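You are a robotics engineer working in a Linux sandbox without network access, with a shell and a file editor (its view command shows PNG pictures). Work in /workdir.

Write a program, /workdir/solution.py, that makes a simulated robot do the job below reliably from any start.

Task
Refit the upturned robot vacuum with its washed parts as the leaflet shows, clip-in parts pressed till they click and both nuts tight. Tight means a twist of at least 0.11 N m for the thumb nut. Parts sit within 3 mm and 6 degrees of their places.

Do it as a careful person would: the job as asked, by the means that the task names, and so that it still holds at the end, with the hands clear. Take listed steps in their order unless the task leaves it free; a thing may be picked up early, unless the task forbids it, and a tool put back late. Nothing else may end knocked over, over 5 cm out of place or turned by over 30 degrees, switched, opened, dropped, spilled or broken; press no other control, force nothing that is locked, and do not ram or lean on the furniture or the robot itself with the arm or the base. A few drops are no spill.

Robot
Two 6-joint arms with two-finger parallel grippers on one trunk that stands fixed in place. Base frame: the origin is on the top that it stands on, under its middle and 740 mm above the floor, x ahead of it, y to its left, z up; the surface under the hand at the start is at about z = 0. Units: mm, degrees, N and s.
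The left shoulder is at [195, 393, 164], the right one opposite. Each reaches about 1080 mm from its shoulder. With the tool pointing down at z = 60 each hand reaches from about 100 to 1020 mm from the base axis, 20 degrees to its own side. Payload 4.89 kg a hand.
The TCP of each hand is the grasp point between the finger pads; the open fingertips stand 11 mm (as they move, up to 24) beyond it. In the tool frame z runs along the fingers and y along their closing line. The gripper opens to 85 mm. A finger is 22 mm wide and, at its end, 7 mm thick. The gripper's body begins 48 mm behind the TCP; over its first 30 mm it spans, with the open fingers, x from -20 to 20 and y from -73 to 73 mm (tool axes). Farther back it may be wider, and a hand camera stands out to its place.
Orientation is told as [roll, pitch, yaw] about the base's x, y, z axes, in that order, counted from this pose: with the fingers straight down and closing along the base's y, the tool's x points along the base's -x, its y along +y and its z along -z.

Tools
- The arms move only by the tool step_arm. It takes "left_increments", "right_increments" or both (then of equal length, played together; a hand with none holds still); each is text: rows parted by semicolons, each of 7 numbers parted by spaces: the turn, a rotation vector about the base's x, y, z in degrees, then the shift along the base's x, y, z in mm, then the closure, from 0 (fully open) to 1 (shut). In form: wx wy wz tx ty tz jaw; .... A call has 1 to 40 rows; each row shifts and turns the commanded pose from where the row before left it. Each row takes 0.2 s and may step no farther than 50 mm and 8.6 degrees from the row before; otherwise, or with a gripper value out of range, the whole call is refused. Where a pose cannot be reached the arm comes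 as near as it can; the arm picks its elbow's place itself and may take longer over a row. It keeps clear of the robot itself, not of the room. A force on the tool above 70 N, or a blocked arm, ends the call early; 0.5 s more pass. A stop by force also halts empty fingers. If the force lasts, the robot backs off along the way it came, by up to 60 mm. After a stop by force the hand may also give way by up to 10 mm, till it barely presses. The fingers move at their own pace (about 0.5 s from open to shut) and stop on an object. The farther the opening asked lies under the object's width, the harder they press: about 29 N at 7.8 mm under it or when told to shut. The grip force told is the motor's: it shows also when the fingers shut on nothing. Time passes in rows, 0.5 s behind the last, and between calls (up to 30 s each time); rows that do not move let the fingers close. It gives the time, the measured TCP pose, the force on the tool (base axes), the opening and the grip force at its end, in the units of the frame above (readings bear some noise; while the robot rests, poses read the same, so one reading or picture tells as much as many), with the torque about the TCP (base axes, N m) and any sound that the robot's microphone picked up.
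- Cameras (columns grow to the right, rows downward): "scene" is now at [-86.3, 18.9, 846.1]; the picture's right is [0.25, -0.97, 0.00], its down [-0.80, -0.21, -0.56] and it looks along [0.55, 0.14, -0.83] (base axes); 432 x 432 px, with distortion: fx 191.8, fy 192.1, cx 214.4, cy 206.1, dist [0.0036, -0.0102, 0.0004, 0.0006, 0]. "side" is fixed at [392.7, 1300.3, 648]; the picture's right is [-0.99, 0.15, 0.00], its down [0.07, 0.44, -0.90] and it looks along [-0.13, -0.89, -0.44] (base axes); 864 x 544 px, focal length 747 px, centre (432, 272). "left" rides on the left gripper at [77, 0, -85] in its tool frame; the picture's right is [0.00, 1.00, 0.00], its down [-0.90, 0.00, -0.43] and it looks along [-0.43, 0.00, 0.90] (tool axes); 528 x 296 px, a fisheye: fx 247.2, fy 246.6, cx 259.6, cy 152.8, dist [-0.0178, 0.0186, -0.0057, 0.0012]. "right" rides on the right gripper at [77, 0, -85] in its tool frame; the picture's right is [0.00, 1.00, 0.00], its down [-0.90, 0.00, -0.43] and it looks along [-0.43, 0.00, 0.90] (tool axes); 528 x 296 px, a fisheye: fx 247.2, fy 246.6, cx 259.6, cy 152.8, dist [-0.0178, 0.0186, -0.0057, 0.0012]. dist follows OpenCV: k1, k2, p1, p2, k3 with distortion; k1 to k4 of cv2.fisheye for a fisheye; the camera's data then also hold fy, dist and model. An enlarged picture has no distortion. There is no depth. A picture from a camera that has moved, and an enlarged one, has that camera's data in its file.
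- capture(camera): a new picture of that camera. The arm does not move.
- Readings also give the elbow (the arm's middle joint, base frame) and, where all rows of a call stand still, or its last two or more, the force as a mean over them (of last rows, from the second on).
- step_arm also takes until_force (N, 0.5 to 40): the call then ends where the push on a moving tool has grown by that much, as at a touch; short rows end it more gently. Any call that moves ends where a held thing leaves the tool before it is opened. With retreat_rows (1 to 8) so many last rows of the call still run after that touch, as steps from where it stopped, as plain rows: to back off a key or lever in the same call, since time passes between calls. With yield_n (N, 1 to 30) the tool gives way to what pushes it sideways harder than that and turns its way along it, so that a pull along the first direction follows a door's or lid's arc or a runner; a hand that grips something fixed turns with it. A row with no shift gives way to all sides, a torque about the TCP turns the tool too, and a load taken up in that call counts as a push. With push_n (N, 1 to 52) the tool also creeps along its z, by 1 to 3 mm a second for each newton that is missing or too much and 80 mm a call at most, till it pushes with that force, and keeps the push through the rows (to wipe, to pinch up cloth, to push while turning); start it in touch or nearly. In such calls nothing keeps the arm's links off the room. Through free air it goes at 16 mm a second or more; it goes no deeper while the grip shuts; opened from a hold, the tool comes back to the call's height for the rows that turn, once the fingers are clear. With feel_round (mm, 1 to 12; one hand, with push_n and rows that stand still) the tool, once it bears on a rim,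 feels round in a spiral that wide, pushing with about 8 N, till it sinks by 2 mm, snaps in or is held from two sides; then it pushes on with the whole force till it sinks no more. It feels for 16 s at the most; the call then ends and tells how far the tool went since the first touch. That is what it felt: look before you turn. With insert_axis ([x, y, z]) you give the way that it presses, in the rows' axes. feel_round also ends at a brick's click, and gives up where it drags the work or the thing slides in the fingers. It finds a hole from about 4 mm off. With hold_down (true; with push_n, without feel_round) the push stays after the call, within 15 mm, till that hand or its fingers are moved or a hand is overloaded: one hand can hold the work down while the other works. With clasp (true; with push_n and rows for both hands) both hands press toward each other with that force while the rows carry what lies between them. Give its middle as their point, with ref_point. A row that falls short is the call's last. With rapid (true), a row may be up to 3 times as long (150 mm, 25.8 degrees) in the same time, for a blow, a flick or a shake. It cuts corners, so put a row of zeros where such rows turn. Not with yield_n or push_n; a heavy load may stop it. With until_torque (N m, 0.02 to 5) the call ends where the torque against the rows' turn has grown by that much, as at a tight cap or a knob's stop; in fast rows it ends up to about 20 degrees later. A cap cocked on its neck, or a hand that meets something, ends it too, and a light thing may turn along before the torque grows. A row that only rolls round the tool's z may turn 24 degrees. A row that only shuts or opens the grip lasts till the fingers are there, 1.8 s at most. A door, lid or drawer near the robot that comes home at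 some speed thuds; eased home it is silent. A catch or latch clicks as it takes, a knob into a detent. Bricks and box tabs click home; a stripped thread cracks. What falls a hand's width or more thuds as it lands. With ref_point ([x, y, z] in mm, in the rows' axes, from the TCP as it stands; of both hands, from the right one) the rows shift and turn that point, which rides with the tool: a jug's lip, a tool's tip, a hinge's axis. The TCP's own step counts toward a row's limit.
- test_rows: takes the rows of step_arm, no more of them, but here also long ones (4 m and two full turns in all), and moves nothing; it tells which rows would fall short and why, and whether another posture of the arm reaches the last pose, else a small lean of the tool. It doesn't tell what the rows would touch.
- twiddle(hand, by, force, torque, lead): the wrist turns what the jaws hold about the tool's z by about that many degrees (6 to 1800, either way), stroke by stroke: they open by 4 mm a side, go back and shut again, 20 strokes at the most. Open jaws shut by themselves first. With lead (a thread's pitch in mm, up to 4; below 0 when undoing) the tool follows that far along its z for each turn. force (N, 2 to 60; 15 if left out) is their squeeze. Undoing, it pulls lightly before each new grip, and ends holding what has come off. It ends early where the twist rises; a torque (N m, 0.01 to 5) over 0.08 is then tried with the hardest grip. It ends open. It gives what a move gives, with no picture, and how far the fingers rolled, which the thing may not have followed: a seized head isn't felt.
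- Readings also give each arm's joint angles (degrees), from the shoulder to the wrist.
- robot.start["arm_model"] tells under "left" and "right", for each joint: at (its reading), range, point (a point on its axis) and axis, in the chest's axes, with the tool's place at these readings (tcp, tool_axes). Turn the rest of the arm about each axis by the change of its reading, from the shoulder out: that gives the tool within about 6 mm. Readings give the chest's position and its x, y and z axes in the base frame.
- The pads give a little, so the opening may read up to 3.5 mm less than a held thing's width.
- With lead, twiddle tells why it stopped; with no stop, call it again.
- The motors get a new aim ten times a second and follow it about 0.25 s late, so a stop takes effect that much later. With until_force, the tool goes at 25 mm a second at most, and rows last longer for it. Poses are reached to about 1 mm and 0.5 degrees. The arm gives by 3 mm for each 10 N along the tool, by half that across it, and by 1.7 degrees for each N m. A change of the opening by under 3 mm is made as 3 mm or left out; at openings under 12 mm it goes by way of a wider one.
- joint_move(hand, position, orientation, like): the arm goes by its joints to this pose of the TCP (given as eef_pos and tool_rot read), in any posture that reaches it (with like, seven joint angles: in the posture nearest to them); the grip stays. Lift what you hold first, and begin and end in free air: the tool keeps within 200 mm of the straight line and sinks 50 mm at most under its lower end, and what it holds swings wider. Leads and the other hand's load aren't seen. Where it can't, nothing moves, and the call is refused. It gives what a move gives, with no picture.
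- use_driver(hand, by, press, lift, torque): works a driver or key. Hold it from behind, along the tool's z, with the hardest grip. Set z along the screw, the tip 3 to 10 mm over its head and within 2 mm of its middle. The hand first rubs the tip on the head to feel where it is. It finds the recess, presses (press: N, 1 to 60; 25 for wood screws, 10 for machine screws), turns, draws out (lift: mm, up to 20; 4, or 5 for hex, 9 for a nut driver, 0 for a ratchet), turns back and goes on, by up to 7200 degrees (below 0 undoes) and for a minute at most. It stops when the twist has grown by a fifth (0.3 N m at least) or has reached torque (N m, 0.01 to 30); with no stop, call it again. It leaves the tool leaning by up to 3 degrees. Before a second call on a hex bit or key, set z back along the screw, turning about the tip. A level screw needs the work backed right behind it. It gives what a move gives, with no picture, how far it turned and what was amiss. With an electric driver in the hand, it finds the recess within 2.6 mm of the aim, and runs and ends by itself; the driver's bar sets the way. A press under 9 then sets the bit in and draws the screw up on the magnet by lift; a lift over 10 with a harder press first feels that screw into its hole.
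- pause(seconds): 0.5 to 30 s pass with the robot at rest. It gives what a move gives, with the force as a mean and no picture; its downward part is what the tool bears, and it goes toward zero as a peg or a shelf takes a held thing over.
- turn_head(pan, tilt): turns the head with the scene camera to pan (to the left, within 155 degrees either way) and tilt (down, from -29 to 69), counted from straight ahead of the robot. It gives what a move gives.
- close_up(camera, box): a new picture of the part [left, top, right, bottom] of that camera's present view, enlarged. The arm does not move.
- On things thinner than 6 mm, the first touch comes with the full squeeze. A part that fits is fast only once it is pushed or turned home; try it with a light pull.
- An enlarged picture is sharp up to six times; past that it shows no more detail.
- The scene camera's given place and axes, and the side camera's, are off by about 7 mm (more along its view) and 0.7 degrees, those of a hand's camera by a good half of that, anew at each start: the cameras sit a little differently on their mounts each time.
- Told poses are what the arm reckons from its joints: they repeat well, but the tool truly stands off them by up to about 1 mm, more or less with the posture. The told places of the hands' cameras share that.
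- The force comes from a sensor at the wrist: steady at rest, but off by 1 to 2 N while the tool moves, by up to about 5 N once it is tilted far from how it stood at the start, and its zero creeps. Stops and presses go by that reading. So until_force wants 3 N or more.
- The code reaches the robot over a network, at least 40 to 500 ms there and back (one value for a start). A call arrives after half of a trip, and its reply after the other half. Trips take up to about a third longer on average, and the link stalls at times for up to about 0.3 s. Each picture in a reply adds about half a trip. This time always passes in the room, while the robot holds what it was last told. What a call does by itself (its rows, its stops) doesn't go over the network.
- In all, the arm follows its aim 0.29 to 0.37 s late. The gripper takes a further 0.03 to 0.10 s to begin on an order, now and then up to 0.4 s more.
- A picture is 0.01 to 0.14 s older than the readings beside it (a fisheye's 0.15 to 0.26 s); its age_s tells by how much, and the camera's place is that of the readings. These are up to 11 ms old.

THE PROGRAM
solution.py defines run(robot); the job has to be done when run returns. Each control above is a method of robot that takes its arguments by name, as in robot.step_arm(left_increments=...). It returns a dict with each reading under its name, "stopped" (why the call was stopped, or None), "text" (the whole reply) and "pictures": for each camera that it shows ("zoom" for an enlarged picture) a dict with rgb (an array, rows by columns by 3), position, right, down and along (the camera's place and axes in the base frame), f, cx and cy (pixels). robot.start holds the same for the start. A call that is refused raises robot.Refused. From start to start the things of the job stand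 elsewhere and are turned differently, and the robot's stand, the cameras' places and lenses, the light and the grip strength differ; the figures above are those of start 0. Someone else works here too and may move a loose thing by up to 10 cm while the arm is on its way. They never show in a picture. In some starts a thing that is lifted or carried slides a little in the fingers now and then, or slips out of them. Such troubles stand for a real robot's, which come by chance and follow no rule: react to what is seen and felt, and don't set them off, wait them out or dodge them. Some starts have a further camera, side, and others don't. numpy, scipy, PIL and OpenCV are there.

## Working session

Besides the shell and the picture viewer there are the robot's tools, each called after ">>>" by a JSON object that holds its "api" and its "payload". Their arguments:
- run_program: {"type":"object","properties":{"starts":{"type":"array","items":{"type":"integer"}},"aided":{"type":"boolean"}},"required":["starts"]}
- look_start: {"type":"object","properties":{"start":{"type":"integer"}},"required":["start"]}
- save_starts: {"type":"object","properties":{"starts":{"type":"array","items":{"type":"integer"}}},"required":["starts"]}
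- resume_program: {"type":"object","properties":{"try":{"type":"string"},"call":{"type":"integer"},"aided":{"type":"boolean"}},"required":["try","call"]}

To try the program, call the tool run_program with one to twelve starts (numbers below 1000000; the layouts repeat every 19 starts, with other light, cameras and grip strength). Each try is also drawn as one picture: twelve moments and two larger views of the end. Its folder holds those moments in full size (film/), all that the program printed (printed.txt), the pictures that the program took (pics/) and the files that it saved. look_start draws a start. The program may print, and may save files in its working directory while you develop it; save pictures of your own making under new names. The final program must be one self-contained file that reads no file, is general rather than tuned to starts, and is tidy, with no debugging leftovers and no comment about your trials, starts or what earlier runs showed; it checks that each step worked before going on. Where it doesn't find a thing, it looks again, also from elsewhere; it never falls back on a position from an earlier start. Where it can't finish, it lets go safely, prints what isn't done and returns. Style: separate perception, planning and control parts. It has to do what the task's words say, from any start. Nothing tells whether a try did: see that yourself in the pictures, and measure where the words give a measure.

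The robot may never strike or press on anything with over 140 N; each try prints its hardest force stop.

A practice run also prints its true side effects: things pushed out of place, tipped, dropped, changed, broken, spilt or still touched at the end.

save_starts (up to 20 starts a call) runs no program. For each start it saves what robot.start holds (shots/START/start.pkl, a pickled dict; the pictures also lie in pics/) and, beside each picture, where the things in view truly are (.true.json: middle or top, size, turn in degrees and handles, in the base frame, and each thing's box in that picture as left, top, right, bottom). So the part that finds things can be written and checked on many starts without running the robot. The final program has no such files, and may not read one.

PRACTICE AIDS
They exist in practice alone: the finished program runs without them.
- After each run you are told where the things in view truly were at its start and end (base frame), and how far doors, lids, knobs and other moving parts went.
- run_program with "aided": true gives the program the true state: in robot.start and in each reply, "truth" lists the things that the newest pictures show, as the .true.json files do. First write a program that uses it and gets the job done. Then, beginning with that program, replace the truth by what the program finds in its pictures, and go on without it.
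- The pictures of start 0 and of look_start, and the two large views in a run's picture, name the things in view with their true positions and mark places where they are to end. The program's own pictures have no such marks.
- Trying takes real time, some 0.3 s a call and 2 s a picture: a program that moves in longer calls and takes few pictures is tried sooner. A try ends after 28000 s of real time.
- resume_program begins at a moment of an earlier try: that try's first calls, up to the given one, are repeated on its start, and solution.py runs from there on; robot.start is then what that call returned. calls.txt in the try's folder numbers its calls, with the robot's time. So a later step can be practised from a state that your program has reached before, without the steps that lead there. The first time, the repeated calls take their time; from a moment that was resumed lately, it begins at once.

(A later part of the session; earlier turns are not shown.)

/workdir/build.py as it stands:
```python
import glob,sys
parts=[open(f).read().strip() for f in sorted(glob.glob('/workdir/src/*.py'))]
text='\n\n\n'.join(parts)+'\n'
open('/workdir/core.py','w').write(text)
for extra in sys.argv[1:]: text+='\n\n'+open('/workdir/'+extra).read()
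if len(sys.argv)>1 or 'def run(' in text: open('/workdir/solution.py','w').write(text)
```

```bash
cd /workdir && ls && python3 build.py && wc -l solution.py && awk 'length>120' solution.py | head; ls runs | tail -20
```

```text
body.py
build.py
core.py
dbg.py
dev.py
e1.py
e2.py
e3.py
e4.py
ed.py
ex1.py
ex10.py
ex11.py
ex12.py
ex2.py
ex3.py
ex4.py
ex5.py
ex6.py
ex7.py
ex8.py
ex9.py
fitall.py
fitkind.py
fitparts.py
fitstud.py
fitvac.py
fitvac2.py
floors.py
geo.py
hooks.py
lib0.py
m.png
mkresume.py
mont.py
mount0.pkl
pics
resume.py
rimfit.py
run1.py
run_drop.py
run_drop2.py
run_drop3.py
runs
shots
solution.py
src
src_v1
src_v2
src_v3
src_v4
src_v5
src_v6
src_v7
start0
stats.py
steps.py
t_bias.py
t_brush.py
t_cal.py
t_col.py
t_cov.py
t_cup.py
t_fk.py
t_held.py
t_lean.py
t_moves.py
t_search.py
t_stray.py
t_tone.py
t_touch.py
t_tray.py
t_tray2.py
t_zone.py
tab.py
tab2.py
vac.pkl
vac2.pkl
1790 solution.py
037_start62
038_start62
039_start100
039_start101
039_start90
039_start91
039_start92
039_start93
039_start94
039_start95
039_start96
039_start97
039_start98
039_start99
040_start1
040_start12
040_start18
040_start3
040_start4
040_start7
```

```bash
cd /workdir && cat src/60_job.py
```

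```text
# ======================================================================================
# The job
# ======================================================================================

TOUCH, PRESS = 6, 38        # forces to feel for a seat and to press a clip home
TIGHT, PITCH = 0.16, 1.25   # a thumb nut's twist in N m, and its thread
NUDGES = ((0, 0), (0, 0), (0, 0.8), (0, -0.8), (0.8, 0), (-0.8, 0),     # of one aim at a seat after another
          (0.9, 0.9), (-0.9, -0.9), (0.9, -0.9), (-0.9, 0.9))
ATTEMPTS = 6


class Job:
    def __init__(self, robot):
        self.troubles = (Setback, robot.Refused)
        self.crew = Crew(robot)
        self.scout = Scout(self.crew)
        self.turn_to_next()

    def turn_to_next(self):
        self.home = None        # where the present part lay on its tray
        self.leads = []         # where to look for it first
        self.failed = []        # the tool's poses in grips on it that failed
        self.resting = None     # its seat, while it may be in its guide
        self.clicks = 0         # heard before it went in
        self.scout.wary = False

    @property
    def hand(self):
        return self.crew.active

    @property
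    def load(self):
        return self.hand.load

    def call(self, side):
        hand = self.crew.call(side)
        if hand.mount is None:
            self.scout.calibrate()
        return hand

    # ---- taking

    def reach_for(self, kind, pose):
        """The easiest grasp of the part that the hand reaches."""
        for grasp in grip_choices(kind, pose, self.failed, self.scout.vacuum):
            tool = grasp.tool
            way = self.hand.route(backed(tool, LOOKOUT)) + [tool, raised(tool, CLEAR - pose[2, 3])]
            if has_room(tool, self.hand.side, self.scout.vacuum) and self.hand.can_go(way, grasp.touch.width + 10):
                return grasp
        return None

    def drag_closer(self, kind, pose):
        """Draws a flat part out from beside the left arm's foot till it can be gripped."""
        hand = self.hand
        pose = max(symmetries(kind, pose), key=lambda p: p[:2, 0] @ (p[:2, 3] - FEET["left"]))
        distance = next((d for d in (25, 40, 58) if self.reach_for(kind, pose @ shift(d - 6))), 62)
        pull = shift(*distance * pose[:3, 0])
        for tool in dragging_choices(kind, pose):
            if hand.can_go(hand.route(raised(tool, 50)) + [raised(tool, -3), pull @ tool], 14):
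                hand.opening = 14
                hand.travel(raised(tool, 50))
                if hand.feel([(raised(tool, 8), 5), (raised(tool, -6), 1)], 3):
                    hand.play([raised(hand.aim, -2.5)] * 2)
                    hand.slide(pull @ hand.aim)
                inward = shift(*50 * unit(FEET[hand.side] - hand.aim[:2, 3]))
                hand.go(raised(hand.aim, 50), inward @ raised(hand.aim, 100), stride=15)
                return pull @ pose
        return pose

    def plan_take(self, kind, pose):
        for side in sides_by_ease(pose[:3, 3]):
            self.call(side)
            grasp = self.reach_for(kind, pose)
            if not grasp and kind is COVER and side == "right" and tilt(pose) < 4:
                grasp = self.reach_for(kind, self.drag_closer(kind, pose))
            if grasp:
                return grasp
        raise Setback(f"no hand reaches the {kind.name}")

    def grip(self, kind, grasp):
        """Goes down round the part, shuts the fingers and lifts it a little, if they hold it."""
        hand, tool, width = self.hand, grasp.tool, grasp.touch.width
        hand.opening = width + 10
        hand.feel([(backed(tool, 55), 5), (backed(tool, 6), 5), (tool, 3), (tool, 1)], 5)
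        if self.height_over(tool) < 3.5:
            hand.spread(width - (14 if kind.soft else 9))
            if hand.gripping and -(16 if kind.soft else 3) < hand.width - width < 2.5:
                hand.load = self.scout.check_grip(kind, grasp)
            if hand.load and not hand.feel([(backed(tool, 20), 5)], 12):
                return
            hand.load = None
            hand.spread(width + 10)
        self.failed.append(tool)
        self.scout.wary = True
        hand.go(backed(hand.aim, LOOKOUT - self.height_over(tool)), stride=15)

    def approach(self, kind, pose):
        """Looks at the part from over its grip. If it lies as was thought, grips it; else returns how it lies."""
        grasp = self.plan_take(kind, pose)
        hand, width = self.hand, grasp.touch.width
        hand.opening = max(width + 12, 60)
        hand.travel(backed(grasp.tool, LOOKOUT))
        fit = self.scout.spot(kind, grasp.part)
        if fit is None:
            return None
        planned = grasp.part
        grasp.part = turned_like(kind, level(fit.pose) if tilt(fit.pose) < 4 else fit.pose, planned)
        if np.abs(difference(planned, grasp.part)).max() < 15:
            if self.home is None:
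                upright = shift(*planned[:2, 3], TRAY) @ spin(Z, heading(planned))
                self.home = upright if tilt(planned) > 4 else grasp.part
            if hand.can_go([backed(grasp.tool, 55), grasp.tool], width + 10):
                self.grip(kind, grasp)
        return grasp.part

    def is_fit_to_place(self, load):
        """A part that had fallen over is first stood up, unless it cannot stand."""
        slant = load.kind.slant
        return load.touch is load.kind.grip or (slant and LEANS[0] - 5 < lean_of(invert(load.held)) < slant)

    def take(self, kind):
        pose = None
        for _ in range(10):
            if pose is None:
                pose = self.leads.pop(0) if self.leads else self.scout.rough_place(kind)
            failures = len(self.failed)
            pose = self.approach(kind, pose)
            if self.load and not self.is_fit_to_place(self.load):
                self.put_back()
                pose = None
            if self.load:
                return
            if len(self.failed) > failures and len(self.failed) % 3 == 0:
                break
        raise Setback(f"the {kind.name} could not be gripped")

    # ---- placing

    def reach_with_load(self, goals):
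        """The first of these poses of the load that the hand reaches."""
        load = self.load
        for goal in goals:
            way = self.hand.route(hovering(load.kind, goal, load.held)) + [goal @ invert(load.held)]
            if has_room(way[-1], self.hand.side, self.scout.vacuum) and self.hand.can_go(way):
                return goal
        return None

    def line_up(self, seat):
        """Carries the load over its seat and looks at both. Returns the pose that it is to end in."""
        hand, load, scout = self.hand, self.load, self.scout
        for _ in range(3):
            goal = self.reach_with_load(seat_choices(load.kind, scout.vacuum @ shift(*seat), load.held))
            if goal is None:
                raise Setback(f"the {hand.side} hand does not reach the seat of the {load.kind.name}")
            on_vacuum = invert(scout.vacuum) @ goal
            hand.travel(hovering(load.kind, goal, load.held))
            if scout.check_load(load).support < 0.55:
                raise Setback(f"the {load.kind.name} does not show in the fingers")
            if scout.anchor(seat, load).support > 0.55:
                return scout.vacuum @ on_vacuum
            scout.find_vacuum()
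        raise Setback("the vacuum does not show below the hand")

    def height_over(self, tool):
        return self.hand.pose[2, 3] - tool[2, 3]

    def lower(self, goal):
        """Lowers the load into its seat, as far as the fingers can go. Tells whether it is in its guide."""
        hand, kind = self.hand, self.load.kind
        tool, depth = goal @ invert(self.load.held), kind.entry - goal[2, 3]
        above = raised(tool, depth + 6)
        if hand.feel([(above, 5), (above, 1), (above, 1)], TOUCH):
            return False
        hand.trim(0.4, 0.4)
        short = kind.floor + 0.7 - lowest_tip(tool, hand.width)
        end = short if short > 1 else -4
        legs = [(max(depth - 5, end), 1.5), (max(min(4, depth - 5), end), 3), (end, 1.5)]
        touched = hand.feel([(raised(tool, height), stride) for height, stride in legs], 3.5 if kind.soft else TOUCH)
        if (kind.clips or kind is NUT) and touched and self.height_over(tool) > kind.guided:
            hand.feel_round()
        if kind.clips and kind is not GUARD and short <= 1 and self.height_over(tool) < kind.guided:
            hand.press(PRESS, self.height_over(tool) + 2)
        return hand.clicks > self.clicks or self.height_over(tool) < kind.guided

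    def put_in(self, seat):
        hand, load = self.hand, self.load
        for nudge in NUDGES:
            self.resting, self.clicks = self.line_up(seat), hand.clicks
            if self.lower(shift(*nudge) @ self.resting):
                return
            self.resting = None
            hand.rise(15)
            if load.has_shifted:
                break
        raise Setback(f"the {load.kind.name} does not go in")

    def let_go(self, touch):
        self.hand.load = None
        self.hand.spread(touch.width + 6)
        self.hand.rise(30)

    def put_back(self):
        """Stands the load on a tray where it or another part has lain, to be gripped afresh."""
        hand, load = self.hand, self.load
        self.scout.check_load(load)
        handy = sorted(self.scout.vacated, key=lambda place: remoteness(place, hand.side))
        for place in sorted([self.home] + handy[:3], key=lambda place: abs(place[2, 3] - TRAY) > 2):
            goal = self.reach_with_load(rest_choices(load.kind, load.shape, place, load.held))
            if goal is not None:
                tool = goal @ invert(load.held)
                hand.travel(hovering(load.kind, goal, load.held))
                hand.feel([(raised(tool, 70), 5), (raised(tool, 12), 5), (raised(tool, -6), 1.5)], 3.5)
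                if self.height_over(tool) < 20:
                    self.let_go(load.touch)
                    self.home, self.leads = place, [goal if tilt(goal) > 60 else place]
                hand.retreat()
            if not self.load:
                return

    # ---- making fast

    def hover_over(self, kind, touch, pose, height):
        """Brings the fingertips to that height over their place on a part. Returns the tool's pose there."""
        hand = self.hand
        for tool in (grasp.tool for grasp in tool_choices(kind, touch, pose)):
            if hand.can_go(hand.route(raised(tool, height)) + [tool], touch.width):
                hand.opening = touch.width
                hand.travel(raised(tool, height))
                return tool
        raise Setback(f"the {hand.side} hand does not reach the seat of the {kind.name}")

    def push_home(self, kind, force):
        """Pushes on a part in its guide with the fingertips. Returns how high it then stands over its seat."""
        hand = self.hand
        tool = self.hover_over(kind, kind.push, self.resting, max(kind.guided + 10, 25))
        hand.feel([(raised(tool, 8), 4), (raised(tool, -6), 1.5)], min(force, TOUCH))
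        if force > TOUCH and -4 < self.height_over(tool) < kind.guided + 3:
            hand.press(force, self.height_over(tool) + 4)
        height = self.height_over(tool)
        hand.rise(30)
        return height

    def tighten(self):
        """Screws down the nut that stands on its stud."""
        hand, load = self.hand, self.load
        if load and self.height_over(self.resting @ invert(load.held)) < NUT.guided / 2:
            load.gripped = load.held = load.held @ OVERTURNED
            raise Setback("the thumb nut is upside down and slides along its stud")
        if not load:
            height = self.push_home(NUT, TOUCH)
            if not -3 < height < NUT.guided + 1:
                self.resting = None
                raise Setback("the thumb nut is not on its stud")
            tool = self.hover_over(NUT, Touch(NUT.grip.tip, 0, 33), raised(self.resting, height), 30)
            hand.feel([(tool, 3)], TOUCH)
        hand.load, stopped = None, None
        for _ in range(6):
            if not stopped and lowest_tip(hand.pose, NUT.grip.width) > self.resting[2, 3] - 1:
                stopped = hand.twiddle(TIGHT, PITCH)
        self.let_go(NUT.grip)
        if "torque" not in (stopped or "") or abs(self.push_home(NUT, TOUCH)) > 2.5:
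            raise Setback("the thumb nut is not tight")

    def press_in(self, kind):
        """Presses a clip-in part till it clicks."""
        for force in (PRESS, 40, 40):
            if self.hand.clicks == self.clicks:
                self.push_home(kind, force)
        if self.hand.clicks == self.clicks:
            self.resting, self.leads = None, [self.resting]
            raise Setback(f"the {kind.name} does not click")

    def settle(self, kind):
        """Makes sure by touch and by sight that a part which only lies in its seat is home."""
        height = self.push_home(kind, 3.5 if kind.soft else TOUCH)
        if height > 2:
            height = self.push_home(kind, 20)
        self.hand.opening = 70
        self.hand.rise(30, 35)
        fit = self.scout.check_seat(kind, self.resting)
        felt = height < 2.5 and (fit.colour > 0.3 if kind.soft else height > -2.5)      # fingertips sink into foam
        if not felt or fit.support < 0.4 or np.abs(difference(self.resting, fit.pose)).max() > 3:
            self.resting, self.leads = None, [fit.pose] if fit.support > 0.6 else []
            raise Setback(f"the {kind.name} is not in its seat")

    def secure(self, kind):
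        if kind is NUT:
            return self.tighten()
        if self.load:
            self.let_go(self.load.touch)
        return self.press_in(kind) if kind.clips else self.settle(kind)

    # ---- the whole

    def recover(self):
        """Lifts the hand clear after a setback, and frees it of its load."""
        hand, scout = self.hand, self.scout
        scout.wary = True
        if self.load and not hand.gripping:
            over_vacuum = np.linalg.norm(hand.pose[:2, 3] - scout.vacuum[:2, 3]) < RADIUS
            below = shift(*hand.pose[:2, 3], TOP if over_vacuum else TRAY) @ spin(Z, heading(self.home))
            just_lifted = np.linalg.norm(hand.pose[:2, 3] - self.home[:2, 3]) < 100
            self.leads = [self.home, below] if just_lifted else [below, self.home]
            hand.load, self.resting, scout.overviews = None, None, {}
        if not self.load:
            hand.spread(hand.width + 8)
        if self.failed and not self.leads:
            self.leads = [self.home]
        hand.retreat()
        if self.load:
            self.resting = None
            self.put_back()

    def persist(self, step, *arguments):
        trouble = None
        for _ in range(ATTEMPTS):
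            try:
                if trouble:
                    self.recover()
                return step(*arguments)
            except self.troubles as setback:
                trouble = setback
        raise Setback(trouble)

    def begin(self):
        self.scout.survey("left")
        self.crew.call("right")
        self.scout.survey("right")
        self.scout.find_vacuum()
        self.call("right")

    def fit(self, kind, seat):
        """Takes up the work on a part from where it stands."""
        if self.resting is None:
            if not self.load:
                self.take(kind)
            self.put_in(seat)
        self.secure(kind)
        self.scout.note_fitted(kind, seat, self.home)
        self.turn_to_next()

    def withdraw(self):
        """Sets down what is still held, and takes the hand clear."""
        hand = self.hand
        if self.load:
            hand.feel([(raised(hand.aim, self.load.hang - hand.aim[2, 3] - 5), 4)], 3.5)
            self.let_go(self.load.touch)
        hand.retreat()
        hand.travel(Crew.READY[hand.side])


def run(robot):
    job = Job(robot)
    try:
        job.persist(job.begin)
        for kind, seat in LEAFLET:
            job.persist(job.fit, kind, seat)
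    except Setback as trouble:
        undone = ", ".join(kind.name for kind, _ in LEAFLET[len(job.scout.fitted):])
        print(f"Stopped because {trouble}. Not fitted: {undone}.")
    try:
        if job.load:
            job.persist(job.recover)
        job.persist(job.withdraw)
    except Setback as trouble:
        print(f"The hands are not clear: {trouble}.")
```

```bash
cd /workdir && cp -r src src_v8 && cp solution.py solution_v8.py && md5sum solution.py
```

```text
88a877aa582fdd6d2aebaae2ffce86cb  solution.py
```

>>> {"api": "run_program", "payload": {"starts": [102,103,104,105,106,107,108,109,110,111,112,113], "aided": false}}

```text
start 102: the program ran to its end; ended at 1276 s after 504 calls; force stops 0; side effects: none; picture: runs/041_start102/film.png
truly, at the start (base frame, mm): robot vacuum middle [360.0, 100.0, 46.0], turned -90.0 degrees; battery pack middle [288.0, 485.0, 28.0], turned -90.0 degrees; orange roller middle [405.0, 450.0, 18.0], turned -90.0 degrees; green roller middle [350.0, 450.0, 18.0], turned -90.0 degrees; side brush middle [503.0, 325.0, 11.0], turned -90.0 degrees; side brush middle [418.0, 325.0, 11.0], turned -90.0 degrees; dust cup middle [498.0, -168.0, 31.0], turned -90.0 degrees; foam filter middle [418.0, -144.0, 29.0], turned -90.0 degrees; pleated filter middle [418.0, -229.0, 29.0], turned -90.0 degrees; mop pad middle [241.0, -185.0, 10.0], turned -90.0 degrees; mop pad middle [242.0, -275.0, 10.0], turned -90.0 degrees; battery cover middle [230.0, 480.0, 12.0], turned -90.0 degrees; drive module middle [255.0, 390.0, 30.0], turned -90.0 degrees; drive module middle [255.0, 324.0, 30.0], turned -90.0 degrees; castor middle [328.0, -229.0, 24.0], turned -90.0 degrees; roller guard middle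 [488.0, 450.0, 11.0], turned -90.0 degrees
truly, at the end (base frame, mm): robot vacuum middle [358.0, 99.0, 46.0], turned -91.0 degrees; battery pack middle [436.0, 97.0, 48.0], turned 89.0 degrees; orange roller middle [378.0, 99.0, 63.0], turned -91.0 degrees; green roller middle [337.0, 100.0, 63.0], turned -91.0 degrees; side brush middle [456.0, 186.0, 73.0], turned -91.0 degrees; side brush middle [452.0, 9.0, 73.0], turned -90.0 degrees; dust cup middle [264.0, 100.0, 51.0], turned -91.0 degrees; foam filter middle [264.0, 126.0, 53.0], turned 89.0 degrees; pleated filter middle [263.0, 74.0, 53.0], turned 89.0 degrees; mop pad middle [276.0, 3.0, 81.0], turned 0.0 degrees; mop pad middle [281.0, 197.0, 81.0], turned -1.0 degrees; battery cover middle [436.0, 98.0, 70.0], turned -91.0 degrees; drive module middle [356.0, -13.0, 66.0], turned -91.0 degrees; drive module middle [360.0, 211.0, 66.0], turned -91.0 degrees; castor middle [485.0, 97.0, 70.0], turned -91.0 degrees; roller guard middle [358.0, 99.0, 69.0], turned -91.0 degrees

start 103: the program ran to its end; ended at 1391 s after 539 calls; force stops 0; side effects: none; picture: runs/041_start103/film.png
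truly, at the start (base frame, mm): robot vacuum middle [360.0, 0.0, 46.0], turned -90.0 degrees; battery pack middle [276.0, 403.0, 28.0], turned -94.0 degrees; orange roller middle [391.0, 359.0, 18.0], turned -94.0 degrees; green roller middle [336.0, 363.0, 18.0], turned -94.0 degrees; side brush middle [479.0, 227.0, 11.0], turned -94.0 degrees; side brush middle [394.0, 234.0, 11.0], turned -94.0 degrees; dust cup middle [484.0, -258.0, 31.0], turned -89.0 degrees; foam filter middle [403.0, -235.0, 29.0], turned -89.0 degrees; pleated filter middle [405.0, -320.0, 29.0], turned -89.0 degrees; mop pad middle [227.0, -280.0, 10.0], turned -89.0 degrees; mop pad middle [229.0, -370.0, 10.0], turned -89.0 degrees; battery cover middle [218.0, 402.0, 12.0], turned -94.0 degrees; drive module middle [237.0, 310.0, 30.0], turned -94.0 degrees; drive module middle [232.0, 244.0, 30.0], turned -94.0 degrees; castor middle [315.0, -322.0, 24.0], turned -89.0 degrees; roller guard middle [473.0, 353.0, 11.0], turned -94.0 degrees
truly, at the end (base frame, mm): robot vacuum middle [360.0, 0.0, 46.0], turned -90.0 degrees; battery pack middle [438.0, -1.0, 48.0], turned 90.0 degrees; orange roller middle [382.0, 1.0, 63.0], turned -90.0 degrees; green roller middle [339.0, 1.0, 63.0], turned -90.0 degrees; side brush middle [456.0, -92.0, 73.0], turned -111.0 degrees; side brush middle [456.0, 89.0, 73.0], turned -90.0 degrees; dust cup middle [266.0, 0.0, 51.0], turned -91.0 degrees; foam filter middle [266.0, 27.0, 53.0], turned -91.0 degrees; pleated filter middle [266.0, -26.0, 53.0], turned -90.0 degrees; mop pad middle [280.0, -98.0, 81.0], turned 1.0 degrees; mop pad middle [281.0, 97.0, 81.0], turned 1.0 degrees; battery cover middle [438.0, 0.0, 70.0], turned 90.0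 degrees; drive module middle [359.0, -112.0, 66.0], turned -90.0 degrees; drive module middle [360.0, 112.0, 66.0], turned -91.0 degrees; castor middle [487.0, -1.0, 70.0], turned -89.0 degrees; roller guard middle [360.0, 0.0, 69.0], turned -90.0 degrees

start 104: the program ran to its end; ended at 1304 s after 535 calls; force stops 0; side effects: none; picture: runs/041_start104/film.png
truly, at the start (base frame, mm): robot vacuum middle [360.0, 0.0, 46.0], turned -90.0 degrees; battery pack middle [265.0, 411.0, 28.0], turned -92.0 degrees; orange roller middle [381.0, 372.0, 18.0], turned -92.0 degrees; green roller middle [326.0, 373.0, 18.0], turned -92.0 degrees; side brush middle [474.0, 243.0, 11.0], turned -92.0 degrees; side brush middle [389.0, 246.0, 11.0], turned -92.0 degrees; dust cup middle [484.0, -287.0, 31.0], turned -95.0 degrees; foam filter middle [407.0, -255.0, 29.0], turned -95.0 degrees; pleated filter middle [400.0, -340.0, 29.0], turned -95.0 degrees; mop pad middle [227.0, -281.0, 10.0], turned -95.0 degrees; mop pad middle [220.0, -371.0, 10.0], turned -95.0 degrees; battery cover middle [207.0, 408.0, 12.0], turned -92.0 degrees; drive module middle [229.0, 317.0, 30.0], turned -92.0 degrees; drive module middle [227.0, 251.0, 30.0], turned -92.0 degrees; castor middle [310.0, -333.0, 24.0], turned -95.0 degrees; roller guard middle [464.0, 369.0, 11.0], turned -92.0 degrees
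truly, at the end (base frame, mm): robot vacuum middle [360.0, 0.0, 46.0], turned -90.0 degrees; battery pack middle [438.0, -1.0, 48.0], turned -90.0 degrees; orange roller middle [382.0, 1.0, 63.0], turned 90.0 degrees; green roller middle [338.0, 1.0, 63.0], turned 90.0 degrees; side brush middle [455.0, -89.0, 73.0], turned -90.0 degrees; side brush middle [457.0, 89.0, 73.0], turned -90.0 degrees; dust cup middle [266.0, 1.0, 51.0], turned -90.0 degrees; foam filter middle [267.0, 26.0, 53.0], turned -91.0 degrees; pleated filter middle [265.0, -26.0, 53.0], turned -90.0 degrees; mop pad middle [280.0, -97.0, 81.0], turned -5.0 degrees; mop pad middle [281.0, 97.0, 81.0], turned 25.0 degrees; battery cover middle [438.0, 0.0, 70.0], turned -90.0 degrees; drive module middle [360.0, 112.0, 66.0], turned -90.0 degrees; drive module middle [359.0, -112.0, 66.0], turned -90.0 degrees; castor middle [487.0, -1.0, 70.0], turned -95.0 degrees; roller guard middle [360.0, 0.0, 69.0], turned -90.0 degrees

start 105: the program ran to its end; ended at 1376 s after 494 calls; force stops 0; side effects: none; picture: runs/041_start105/film.png
truly, at the start (base frame, mm): robot vacuum middle [334.0, 2.0, 46.0], turned -89.0 degrees; battery pack middle [282.0, 389.0, 28.0], turned -89.0 degrees; orange roller middle [399.0, 356.0, 18.0], turned -89.0 degrees; green roller middle [344.0, 355.0, 18.0], turned -89.0 degrees; side brush middle [499.0, 233.0, 11.0], turned -89.0 degrees; side brush middle [414.0, 231.0, 11.0], turned -89.0 degrees; dust cup middle [505.0, -250.0, 31.0], turned -90.0 degrees; foam filter middle [425.0, -225.0, 29.0], turned -90.0 degrees; pleated filter middle [425.0, -310.0, 29.0], turned -90.0 degrees; mop pad middle [248.0, -265.0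, 10.0], turned -90.0 degrees; mop pad middle [248.0, -355.0, 10.0], turned -90.0 degrees; battery cover middle [224.0, 383.0, 12.0], turned -89.0 degrees; drive module middle [250.0, 293.0, 30.0], turned -89.0 degrees; drive module middle [252.0, 227.0, 30.0], turned -89.0 degrees; castor middle [335.0, -310.0, 24.0], turned -90.0 degrees; roller guard middle [482.0, 357.0, 11.0], turned -89.0 degrees
truly, at the end (base frame, mm): robot vacuum middle [334.0, 1.0, 46.0], turned -89.0 degrees; battery pack middle [411.0, 2.0, 48.0], turned -89.0 degrees; orange roller middle [356.0, 2.0, 63.0], turned -89.0 degrees; green roller middle [312.0, 1.0, 63.0], turned -89.0 degrees; side brush middle [430.0, 91.0, 73.0], turned -89.0 degrees; side brush middle [432.0, -86.0, 73.0], turned -89.0 degrees; dust cup middle [240.0, 1.0, 51.0], turned -89.0 degrees; foam filter middle [240.0, 26.0, 53.0], turned -89.0 degrees; pleated filter middle [240.0, -25.0, 53.0], turned 91.0 degrees; mop pad middle [256.0, -96.0, 81.0], turned -179.0 degrees; mop pad middle [254.0, 97.0, 81.0], turned -179.0 degrees; battery cover middle [412.0, 2.0, 70.0], turned -89.0 degrees; drive module middle [332.0, 113.0, 66.0], turned -89.0 degrees; drive module middle [335.0, -111.0, 66.0], turned -89.0 degrees; castor middle [461.0, 3.0, 70.0], turned -89.0 degrees; roller guard middle [334.0, 1.0, 69.0], turned -89.0 degrees

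start 106: the program ran to its end; ended at 1392 s after 549 calls; force stops 0; side effects: none; picture: runs/041_start106/film.png
truly, at the start (base frame, mm): robot vacuum middle [360.0, 150.0, 46.0], turned -90.0 degrees; battery pack middle [262.0, 536.0, 28.0], turned -91.0 degrees; orange roller middle [378.0, 500.0, 18.0], turned -91.0 degrees; green roller middle [323.0, 500.0, 18.0], turned -91.0 degrees; side brush middle [474.0, 373.0, 11.0], turned -91.0 degrees; side brush middle [389.0, 374.0, 11.0], turned -91.0 degrees; dust cup middle [476.0, -101.0, 31.0], turned -86.0 degrees; foam filter middle [395.0, -81.0, 29.0], turned -86.0 degrees; pleated filter middle [400.0, -166.0, 29.0], turned -86.0 degrees; mop pad middle [221.0, -133.0, 10.0], turned -86.0 degrees; mop pad middle [227.0, -223.0, 10.0], turned -86.0 degrees; battery cover middle [204.0, 532.0, 12.0], turned -91.0 degrees; drive module middle [228.0, 441.0, 30.0], turned -91.0 degrees; drive module middle [227.0, 375.0, 30.0], turned -91.0 degrees; castor middle [311.0, -172.0, 24.0], turned -86.0 degrees; roller guard middle [461.0, 498.0, 11.0], turned -91.0 degrees
truly, at the end (base frame, mm): robot vacuum middle [360.0, 150.0, 46.0], turned -90.0 degrees; battery pack middle [438.0, 149.0, 48.0], turned -90.0 degrees; orange roller middle [380.0, 149.0, 63.0], turned -90.0 degrees; green roller middle [339.0, 149.0, 63.0], turned -90.0 degrees; side brush middle [456.0, 60.0, 73.0], turned -90.0 degrees; side brush middle [457.0, 239.0, 73.0], turned -91.0 degrees; dust cup middle [266.0, 150.0, 51.0], turned -90.0 degrees; foam filter middle [266.0, 176.0, 53.0], turned 89.0 degrees; pleated filter middle [266.0, 124.0, 53.0], turned -90.0 degrees; mop pad middle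 [280.0, 53.0, 81.0], turned 12.0 degrees; mop pad middle [281.0, 247.0, 81.0], turned 4.0 degrees; battery cover middle [438.0, 149.0, 70.0], turned 89.0 degrees; drive module middle [360.0, 262.0, 66.0], turned -90.0 degrees; drive module middle [359.0, 38.0, 66.0], turned -90.0 degrees; castor middle [487.0, 149.0, 70.0], turned -86.0 degrees; roller guard middle [360.0, 150.0, 69.0], turned -90.0 degrees

start 107: the program ran to its end; ended at 1365 s after 558 calls; force stops 0; side effects: none; picture: runs/041_start107/film.png
truly, at the start (base frame, mm): robot vacuum middle [360.0, 100.0, 46.0], turned -90.0 degrees; battery pack middle [253.0, 495.0, 28.0], turned -85.0 degrees; orange roller middle [373.0, 470.0, 18.0], turned -85.0 degrees; green roller middle [318.0, 465.0, 18.0], turned -85.0 degrees; side brush middle [480.0, 353.0, 11.0], turned -85.0 degrees; side brush middle [395.0, 346.0, 11.0], turned -85.0 degrees; dust cup middle [505.0, -150.0, 31.0], turned -90.0 degrees; foam filter middle [425.0, -125.0, 29.0], turned -90.0 degrees; pleated filter middle [425.0, -210.0, 29.0], turned -90.0 degrees; mop pad middle [248.0, -165.0, 10.0], turned -90.0 degrees; mop pad middle [248.0, -255.0, 10.0], turned -90.0 degrees; battery cover middle [196.0, 486.0, 12.0], turned -85.0 degrees; drive module middle [228.0, 398.0, 30.0], turned -85.0 degrees; drive module middle [233.0, 332.0, 30.0], turned -85.0 degrees; castor middle [335.0, -210.0, 24.0], turned -90.0 degrees; roller guard middle [455.0, 476.0, 11.0], turned -85.0 degrees
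truly, at the end (base frame, mm): robot vacuum middle [359.0, 100.0, 46.0], turned -90.0 degrees; battery pack middle [437.0, 100.0, 48.0], turned 90.0 degrees; orange roller middle [379.0, 99.0, 63.0], turned -90.0 degrees; green roller middle [339.0, 99.0, 63.0], turned -90.0 degrees; side brush middle [455.0, 10.0, 73.0], turned -90.0 degrees; side brush middle [457.0, 188.0, 73.0], turned -90.0 degrees; dust cup middle [265.0, 101.0, 51.0], turned -90.0 degrees; foam filter middle [265.0, 127.0, 53.0], turned -90.0 degrees; pleated filter middle [265.0, 75.0, 53.0], turned -89.0 degrees; mop pad middle [280.0, 3.0, 81.0], turned -1.0 degrees; mop pad middle [281.0, 197.0, 81.0], turned -1.0 degrees; battery cover middle [437.0, 99.0, 70.0], turned 90.0 degrees; drive module middle [360.0, 212.0, 66.0], turned -90.0 degrees; drive module middle [359.0, -12.0, 66.0], turned -90.0 degrees; castor middle [486.0, 99.0, 70.0], turned -90.0 degrees; roller guard middle [359.0, 100.0, 69.0], turned -90.0 degrees

start 108: the program ran to its end; ended at 1251 s after 493 calls; force stops 0; side effects: none; picture: runs/041_start108/film.png
truly, at the start (base frame, mm): robot vacuum middle [351.0, 3.0, 46.0], turned -90.0 degrees; battery pack middle [272.0, 409.0, 28.0], turned -90.0 degrees; orange roller middle [389.0, 375.0, 18.0], turned -90.0 degrees; green roller middle [334.0, 374.0, 18.0], turned -90.0 degrees; side brush middle [488.0, 250.0, 11.0], turned -90.0 degrees; side brush middle [403.0, 250.0, 11.0], turned -90.0 degrees; dust cup middle [484.0, -280.0, 31.0], turned -91.0 degrees; foam filter middle [404.0, -253.0, 29.0], turned -91.0 degrees; pleated filter middle [402.0, -338.0, 29.0], turned -91.0 degrees; mop pad middle [226.0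, -289.0, 10.0], turned -91.0 degrees; mop pad middle [224.0, -379.0, 10.0], turned -91.0 degrees; battery cover middle [214.0, 404.0, 12.0], turned -90.0 degrees; drive module middle [240.0, 314.0, 30.0], turned -90.0 degrees; drive module middle [240.0, 248.0, 30.0], turned -90.0 degrees; castor middle [312.0, -336.0, 24.0], turned -91.0 degrees; roller guard middle [472.0, 375.0, 11.0], turned -90.0 degrees
truly, at the end (base frame, mm): robot vacuum middle [351.0, 2.0, 46.0], turned -90.0 degrees; battery pack middle [429.0, 3.0, 48.0], turned 90.0 degrees; orange roller middle [372.0, 2.0, 63.0], turned 90.0 degrees; green roller middle [330.0, 2.0, 63.0], turned 90.0 degrees; side brush middle [448.0, -86.0, 73.0], turned -90.0 degrees; side brush middle [447.0, 92.0, 73.0], turned -90.0 degrees; dust cup middle [257.0, 3.0, 51.0], turned -90.0 degrees; foam filter middle [258.0, 29.0, 53.0], turned 90.0 degrees; pleated filter middle [258.0, -23.0, 53.0], turned 90.0 degrees; mop pad middle [272.0, -95.0, 81.0], turned -1.0 degrees; mop pad middle [272.0, 99.0, 81.0], turned 28.0 degrees; battery cover middle [429.0, 3.0, 70.0], turned -90.0 degrees; drive module middle [351.0, 114.0, 66.0], turned -89.0 degrees; drive module middle [351.0, -110.0, 66.0], turned -90.0 degrees; castor middle [478.0, 3.0, 70.0], turned -91.0 degrees; roller guard middle [351.0, 2.0, 69.0], turned -90.0 degrees

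start 109: the program ran to its end; ended at 1303 s after 513 calls; force stops 0; side effects: none; picture: runs/041_start109/film.png
truly, at the start (base frame, mm): robot vacuum middle [360.0, 0.0, 46.0], turned -90.0 degrees; battery pack middle [271.0, 397.0, 28.0], turned -89.0 degrees; orange roller middle [388.0, 364.0, 18.0], turned -89.0 degrees; green roller middle [333.0, 363.0, 18.0], turned -89.0 degrees; side brush middle [488.0, 241.0, 11.0], turned -89.0 degrees; side brush middle [403.0, 239.0, 11.0], turned -89.0 degrees; dust cup middle [489.0, -258.0, 31.0], turned -89.0 degrees; foam filter middle [408.0, -234.0, 29.0], turned -89.0 degrees; pleated filter middle [409.0, -319.0, 29.0], turned -89.0 degrees; mop pad middle [232.0, -275.0, 10.0], turned -89.0 degrees; mop pad middle [233.0, -365.0, 10.0], turned -89.0 degrees; battery cover middle [213.0, 390.0, 12.0], turned -89.0 degrees; drive module middle [240.0, 301.0, 30.0], turned -89.0 degrees; drive module middle [241.0, 235.0, 30.0], turned -89.0 degrees; castor middle [319.0, -320.0, 24.0], turned -89.0 degrees; roller guard middle [471.0, 366.0, 11.0], turned -89.0 degrees
truly, at the end (base frame, mm): robot vacuum middle [359.0, 0.0, 46.0], turned -90.0 degrees; battery pack middle [436.0, 0.0, 48.0], turned 90.0 degrees; orange roller middle [379.0, 1.0, 63.0], turned 90.0 degrees; green roller middle [337.0, 1.0, 63.0], turned -90.0 degrees; side brush middle [456.0, 89.0, 73.0], turned -90.0 degrees; side brush middle [455.0, -90.0, 73.0], turned -90.0 degrees; dust cup middle [265.0, 1.0, 51.0], turned -90.0 degrees; foam filter middle [265.0, 27.0, 53.0], turned -90.0 degrees; pleated filter middle [265.0, -24.0, 53.0], turned 90.0 degrees; mop pad middle [279.0,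 -97.0, 81.0], turned 0.0 degrees; mop pad middle [280.0, 98.0, 81.0], turned 0.0 degrees; battery cover middle [437.0, 0.0, 70.0], turned -90.0 degrees; drive module middle [359.0, 112.0, 66.0], turned -90.0 degrees; drive module middle [358.0, -112.0, 66.0], turned -91.0 degrees; castor middle [486.0, -1.0, 70.0], turned -90.0 degrees; roller guard middle [359.0, 0.0, 69.0], turned -90.0 degrees

start 110: the program ran to its end; ended at 1403 s after 532 calls; force stops 0; side effects: none; picture: runs/041_start110/film.png
truly, at the start (base frame, mm): robot vacuum middle [360.0, 50.0, 46.0], turned -90.0 degrees; battery pack middle [256.0, 446.0, 28.0], turned -84.0 degrees; orange roller middle [376.0, 422.0, 18.0], turned -84.0 degrees; green roller middle [321.0, 417.0, 18.0], turned -84.0 degrees; side brush middle [485.0, 308.0, 11.0], turned -84.0 degrees; side brush middle [401.0, 299.0, 11.0], turned -84.0 degrees; dust cup middle [485.0, -222.0, 31.0], turned -88.0 degrees; foam filter middle [404.0, -200.0, 29.0], turned -88.0 degrees; pleated filter middle [407.0, -285.0, 29.0], turned -88.0 degrees; mop pad middle [229.0, -245.0, 10.0], turned -88.0 degrees; mop pad middle [231.0, -335.0, 10.0], turned -88.0 degrees; battery cover middle [199.0, 435.0, 12.0], turned -84.0 degrees; drive module middle [233.0, 348.0, 30.0], turned -84.0 degrees; drive module middle [239.0, 282.0, 30.0], turned -84.0 degrees; castor middle [317.0, -287.0, 24.0], turned -88.0 degrees; roller guard middle [458.0, 431.0, 11.0], turned -84.0 degrees
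truly, at the end (base frame, mm): robot vacuum middle [359.0, 49.0, 46.0], turned -91.0 degrees; battery pack middle [437.0, 49.0, 48.0], turned 89.0 degrees; orange roller middle [381.0, 50.0, 63.0], turned -91.0 degrees; green roller middle [337.0, 50.0, 63.0], turned -90.0 degrees; side brush middle [455.0, -40.0, 73.0], turned -90.0 degrees; side brush middle [457.0, 137.0, 73.0], turned -91.0 degrees; dust cup middle [265.0, 50.0, 51.0], turned -91.0 degrees; foam filter middle [266.0, 76.0, 53.0], turned 89.0 degrees; pleated filter middle [265.0, 25.0, 53.0], turned 90.0 degrees; mop pad middle [280.0, -48.0, 81.0], turned 2.0 degrees; mop pad middle [280.0, 147.0, 81.0], turned 2.0 degrees; battery cover middle [437.0, 49.0, 70.0], turned 90.0 degrees; drive module middle [358.0, -63.0, 66.0], turned -90.0 degrees; drive module middle [360.0, 161.0, 66.0], turned -90.0 degrees; castor middle [486.0, 48.0, 70.0], turned -89.0 degrees; roller guard middle [359.0, 49.0, 69.0], turned -91.0 degrees

start 111: the program ran to its end; ended at 1361 s after 560 calls; force stops 0; side effects: none; picture: runs/041_start111/film.png
truly, at the start (base frame, mm): robot vacuum middle [360.0, 0.0, 46.0], turned -90.0 degrees; battery pack middle [265.0, 399.0, 28.0], turned -86.0 degrees; orange roller middle [385.0, 373.0, 18.0], turned -86.0 degrees; green roller middle [330.0, 369.0, 18.0], turned -86.0 degrees; side brush middle [492.0, 256.0, 11.0], turned -86.0 degrees; side brush middle [407.0, 249.0, 11.0], turned -86.0 degrees; dust cup middle [492.0, -268.0, 31.0], turned -91.0 degrees; foam filter middle [413.0, -242.0, 29.0], turned -91.0 degrees; pleated filter middle [411.0, -327.0, 29.0], turned -91.0 degrees; mop pad middle [235.0, -278.0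, 10.0], turned -91.0 degrees; mop pad middle [234.0, -368.0, 10.0], turned -91.0 degrees; battery cover middle [208.0, 389.0, 12.0], turned -86.0 degrees; drive module middle [240.0, 301.0, 30.0], turned -86.0 degrees; drive module middle [245.0, 236.0, 30.0], turned -86.0 degrees; castor middle [321.0, -325.0, 24.0], turned -91.0 degrees; roller guard middle [467.0, 379.0, 11.0], turned -86.0 degrees
truly, at the end (base frame, mm): robot vacuum middle [360.0, 0.0, 46.0], turned -90.0 degrees; battery pack middle [438.0, -1.0, 48.0], turned 90.0 degrees; orange roller middle [381.0, 0.0, 63.0], turned 89.0 degrees; green roller middle [338.0, 0.0, 63.0], turned -90.0 degrees; side brush middle [458.0, 88.0, 73.0], turned -90.0 degrees; side brush middle [456.0, -89.0, 73.0], turned -89.0 degrees; dust cup middle [266.0, 0.0, 51.0], turned -90.0 degrees; foam filter middle [266.0, 26.0, 53.0], turned -91.0 degrees; pleated filter middle [266.0, -26.0, 53.0], turned 90.0 degrees; mop pad middle [281.0, 96.0, 81.0], turned -1.0 degrees; mop pad middle [280.0, -98.0, 81.0], turned -1.0 degrees; battery cover middle [438.0, -1.0, 70.0], turned 90.0 degrees; drive module middle [359.0, -112.0, 66.0], turned -90.0 degrees; drive module middle [360.0, 112.0, 66.0], turned -90.0 degrees; castor middle [487.0, -1.0, 70.0], turned -99.0 degrees; roller guard middle [360.0, 0.0, 69.0], turned -90.0 degrees

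start 112: the program ran to its end; ended at 1400 s after 502 calls; force stops 0; side effects: none; picture: runs/041_start112/film.png
truly, at the start (base frame, mm): robot vacuum middle [355.0, -3.0, 46.0], turned -90.0 degrees; battery pack middle [273.0, 399.0, 28.0], turned -93.0 degrees; orange roller middle [388.0, 358.0, 18.0], turned -93.0 degrees; green roller middle [333.0, 361.0, 18.0], turned -93.0 degrees; side brush middle [479.0, 228.0, 11.0], turned -93.0 degrees; side brush middle [394.0, 232.0, 11.0], turned -93.0 degrees; dust cup middle [482.0, -255.0, 31.0], turned -90.0 degrees; foam filter middle [402.0, -229.0, 29.0], turned -90.0 degrees; pleated filter middle [402.0, -314.0, 29.0], turned -90.0 degrees; mop pad middle [225.0, -268.0, 10.0], turned -90.0 degrees; mop pad middle [224.0, -358.0, 10.0], turned -90.0 degrees; battery cover middle [215.0, 397.0, 12.0], turned -93.0 degrees; drive module middle [235.0, 305.0, 30.0], turned -93.0 degrees; drive module middle [232.0, 240.0, 30.0], turned -93.0 degrees; castor middle [312.0, -314.0, 24.0], turned -90.0 degrees; roller guard middle [471.0, 354.0, 11.0], turned -93.0 degrees
truly, at the end (base frame, mm): robot vacuum middle [354.0, -4.0, 46.0], turned -90.0 degrees; battery pack middle [432.0, -5.0, 48.0], turned -91.0 degrees; orange roller middle [376.0, -3.0, 63.0], turned -91.0 degrees; green roller middle [334.0, -3.0, 63.0], turned -90.0 degrees; side brush middle [451.0, -93.0, 73.0], turned -90.0 degrees; side brush middle [451.0, 85.0, 73.0], turned -90.0 degrees; dust cup middle [261.0, -3.0, 51.0], turned -90.0 degrees; foam filter middle [261.0, 23.0, 53.0], turned -91.0 degrees; pleated filter middle [261.0, -28.0, 53.0], turned 90.0 degrees; mop pad middle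 [275.0, -101.0, 81.0], turned -1.0 degrees; mop pad middle [276.0, 94.0, 81.0], turned 29.0 degrees; battery cover middle [432.0, -4.0, 70.0], turned 89.0 degrees; drive module middle [355.0, 108.0, 66.0], turned -90.0 degrees; drive module middle [354.0, -116.0, 66.0], turned -90.0 degrees; castor middle [481.0, -4.0, 70.0], turned -91.0 degrees; roller guard middle [354.0, -4.0, 69.0], turned -90.0 degrees

start 113: the program ran to its end; ended at 1398 s after 558 calls; force stops 0; side effects: none; picture: runs/041_start113/film.png
truly, at the start (base frame, mm): robot vacuum middle [306.0, 150.0, 46.0], turned -90.0 degrees; battery pack middle [238.0, 535.0, 28.0], turned -90.0 degrees; orange roller middle [355.0, 500.0, 18.0], turned -90.0 degrees; green roller middle [300.0, 500.0, 18.0], turned -90.0 degrees; side brush middle [453.0, 375.0, 11.0], turned -90.0 degrees; side brush middle [368.0, 375.0, 11.0], turned -90.0 degrees; dust cup middle [446.0, -129.0, 31.0], turned -92.0 degrees; foam filter middle [367.0, -102.0, 29.0], turned -92.0 degrees; pleated filter middle [365.0, -187.0, 29.0], turned -92.0 degrees; mop pad middle [189.0, -137.0, 10.0], turned -92.0 degrees; mop pad middle [186.0, -227.0, 10.0], turned -92.0 degrees; battery cover middle [180.0, 530.0, 12.0], turned -90.0 degrees; drive module middle [205.0, 440.0, 30.0], turned -90.0 degrees; drive module middle [205.0, 374.0, 30.0], turned -90.0 degrees; castor middle [275.0, -184.0, 24.0], turned -92.0 degrees; roller guard middle [438.0, 500.0, 11.0], turned -90.0 degrees
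truly, at the end (base frame, mm): robot vacuum middle [305.0, 149.0, 46.0], turned -91.0 degrees; battery pack middle [384.0, 148.0, 48.0], turned 89.0 degrees; orange roller middle [326.0, 150.0, 63.0], turned 89.0 degrees; green roller middle [284.0, 150.0, 63.0], turned 89.0 degrees; side brush middle [401.0, 59.0, 73.0], turned -90.0 degrees; side brush middle [403.0, 237.0, 73.0], turned -91.0 degrees; dust cup middle [212.0, 150.0, 51.0], turned -91.0 degrees; foam filter middle [212.0, 175.0, 53.0], turned -90.0 degrees; pleated filter middle [211.0, 125.0, 53.0], turned 89.0 degrees; mop pad middle [225.0, 53.0, 81.0], turned -3.0 degrees; mop pad middle [228.0, 247.0, 81.0], turned -2.0 degrees; battery cover middle [383.0, 148.0, 70.0], turned 89.0 degrees; drive module middle [307.0, 261.0, 66.0], turned -91.0 degrees; drive module middle [304.0, 37.0, 66.0], turned -91.0 degrees; castor middle [432.0, 148.0, 70.0], turned -93.0 degrees; roller guard middle [305.0, 149.0, 69.0], turned -91.0 degrees
```

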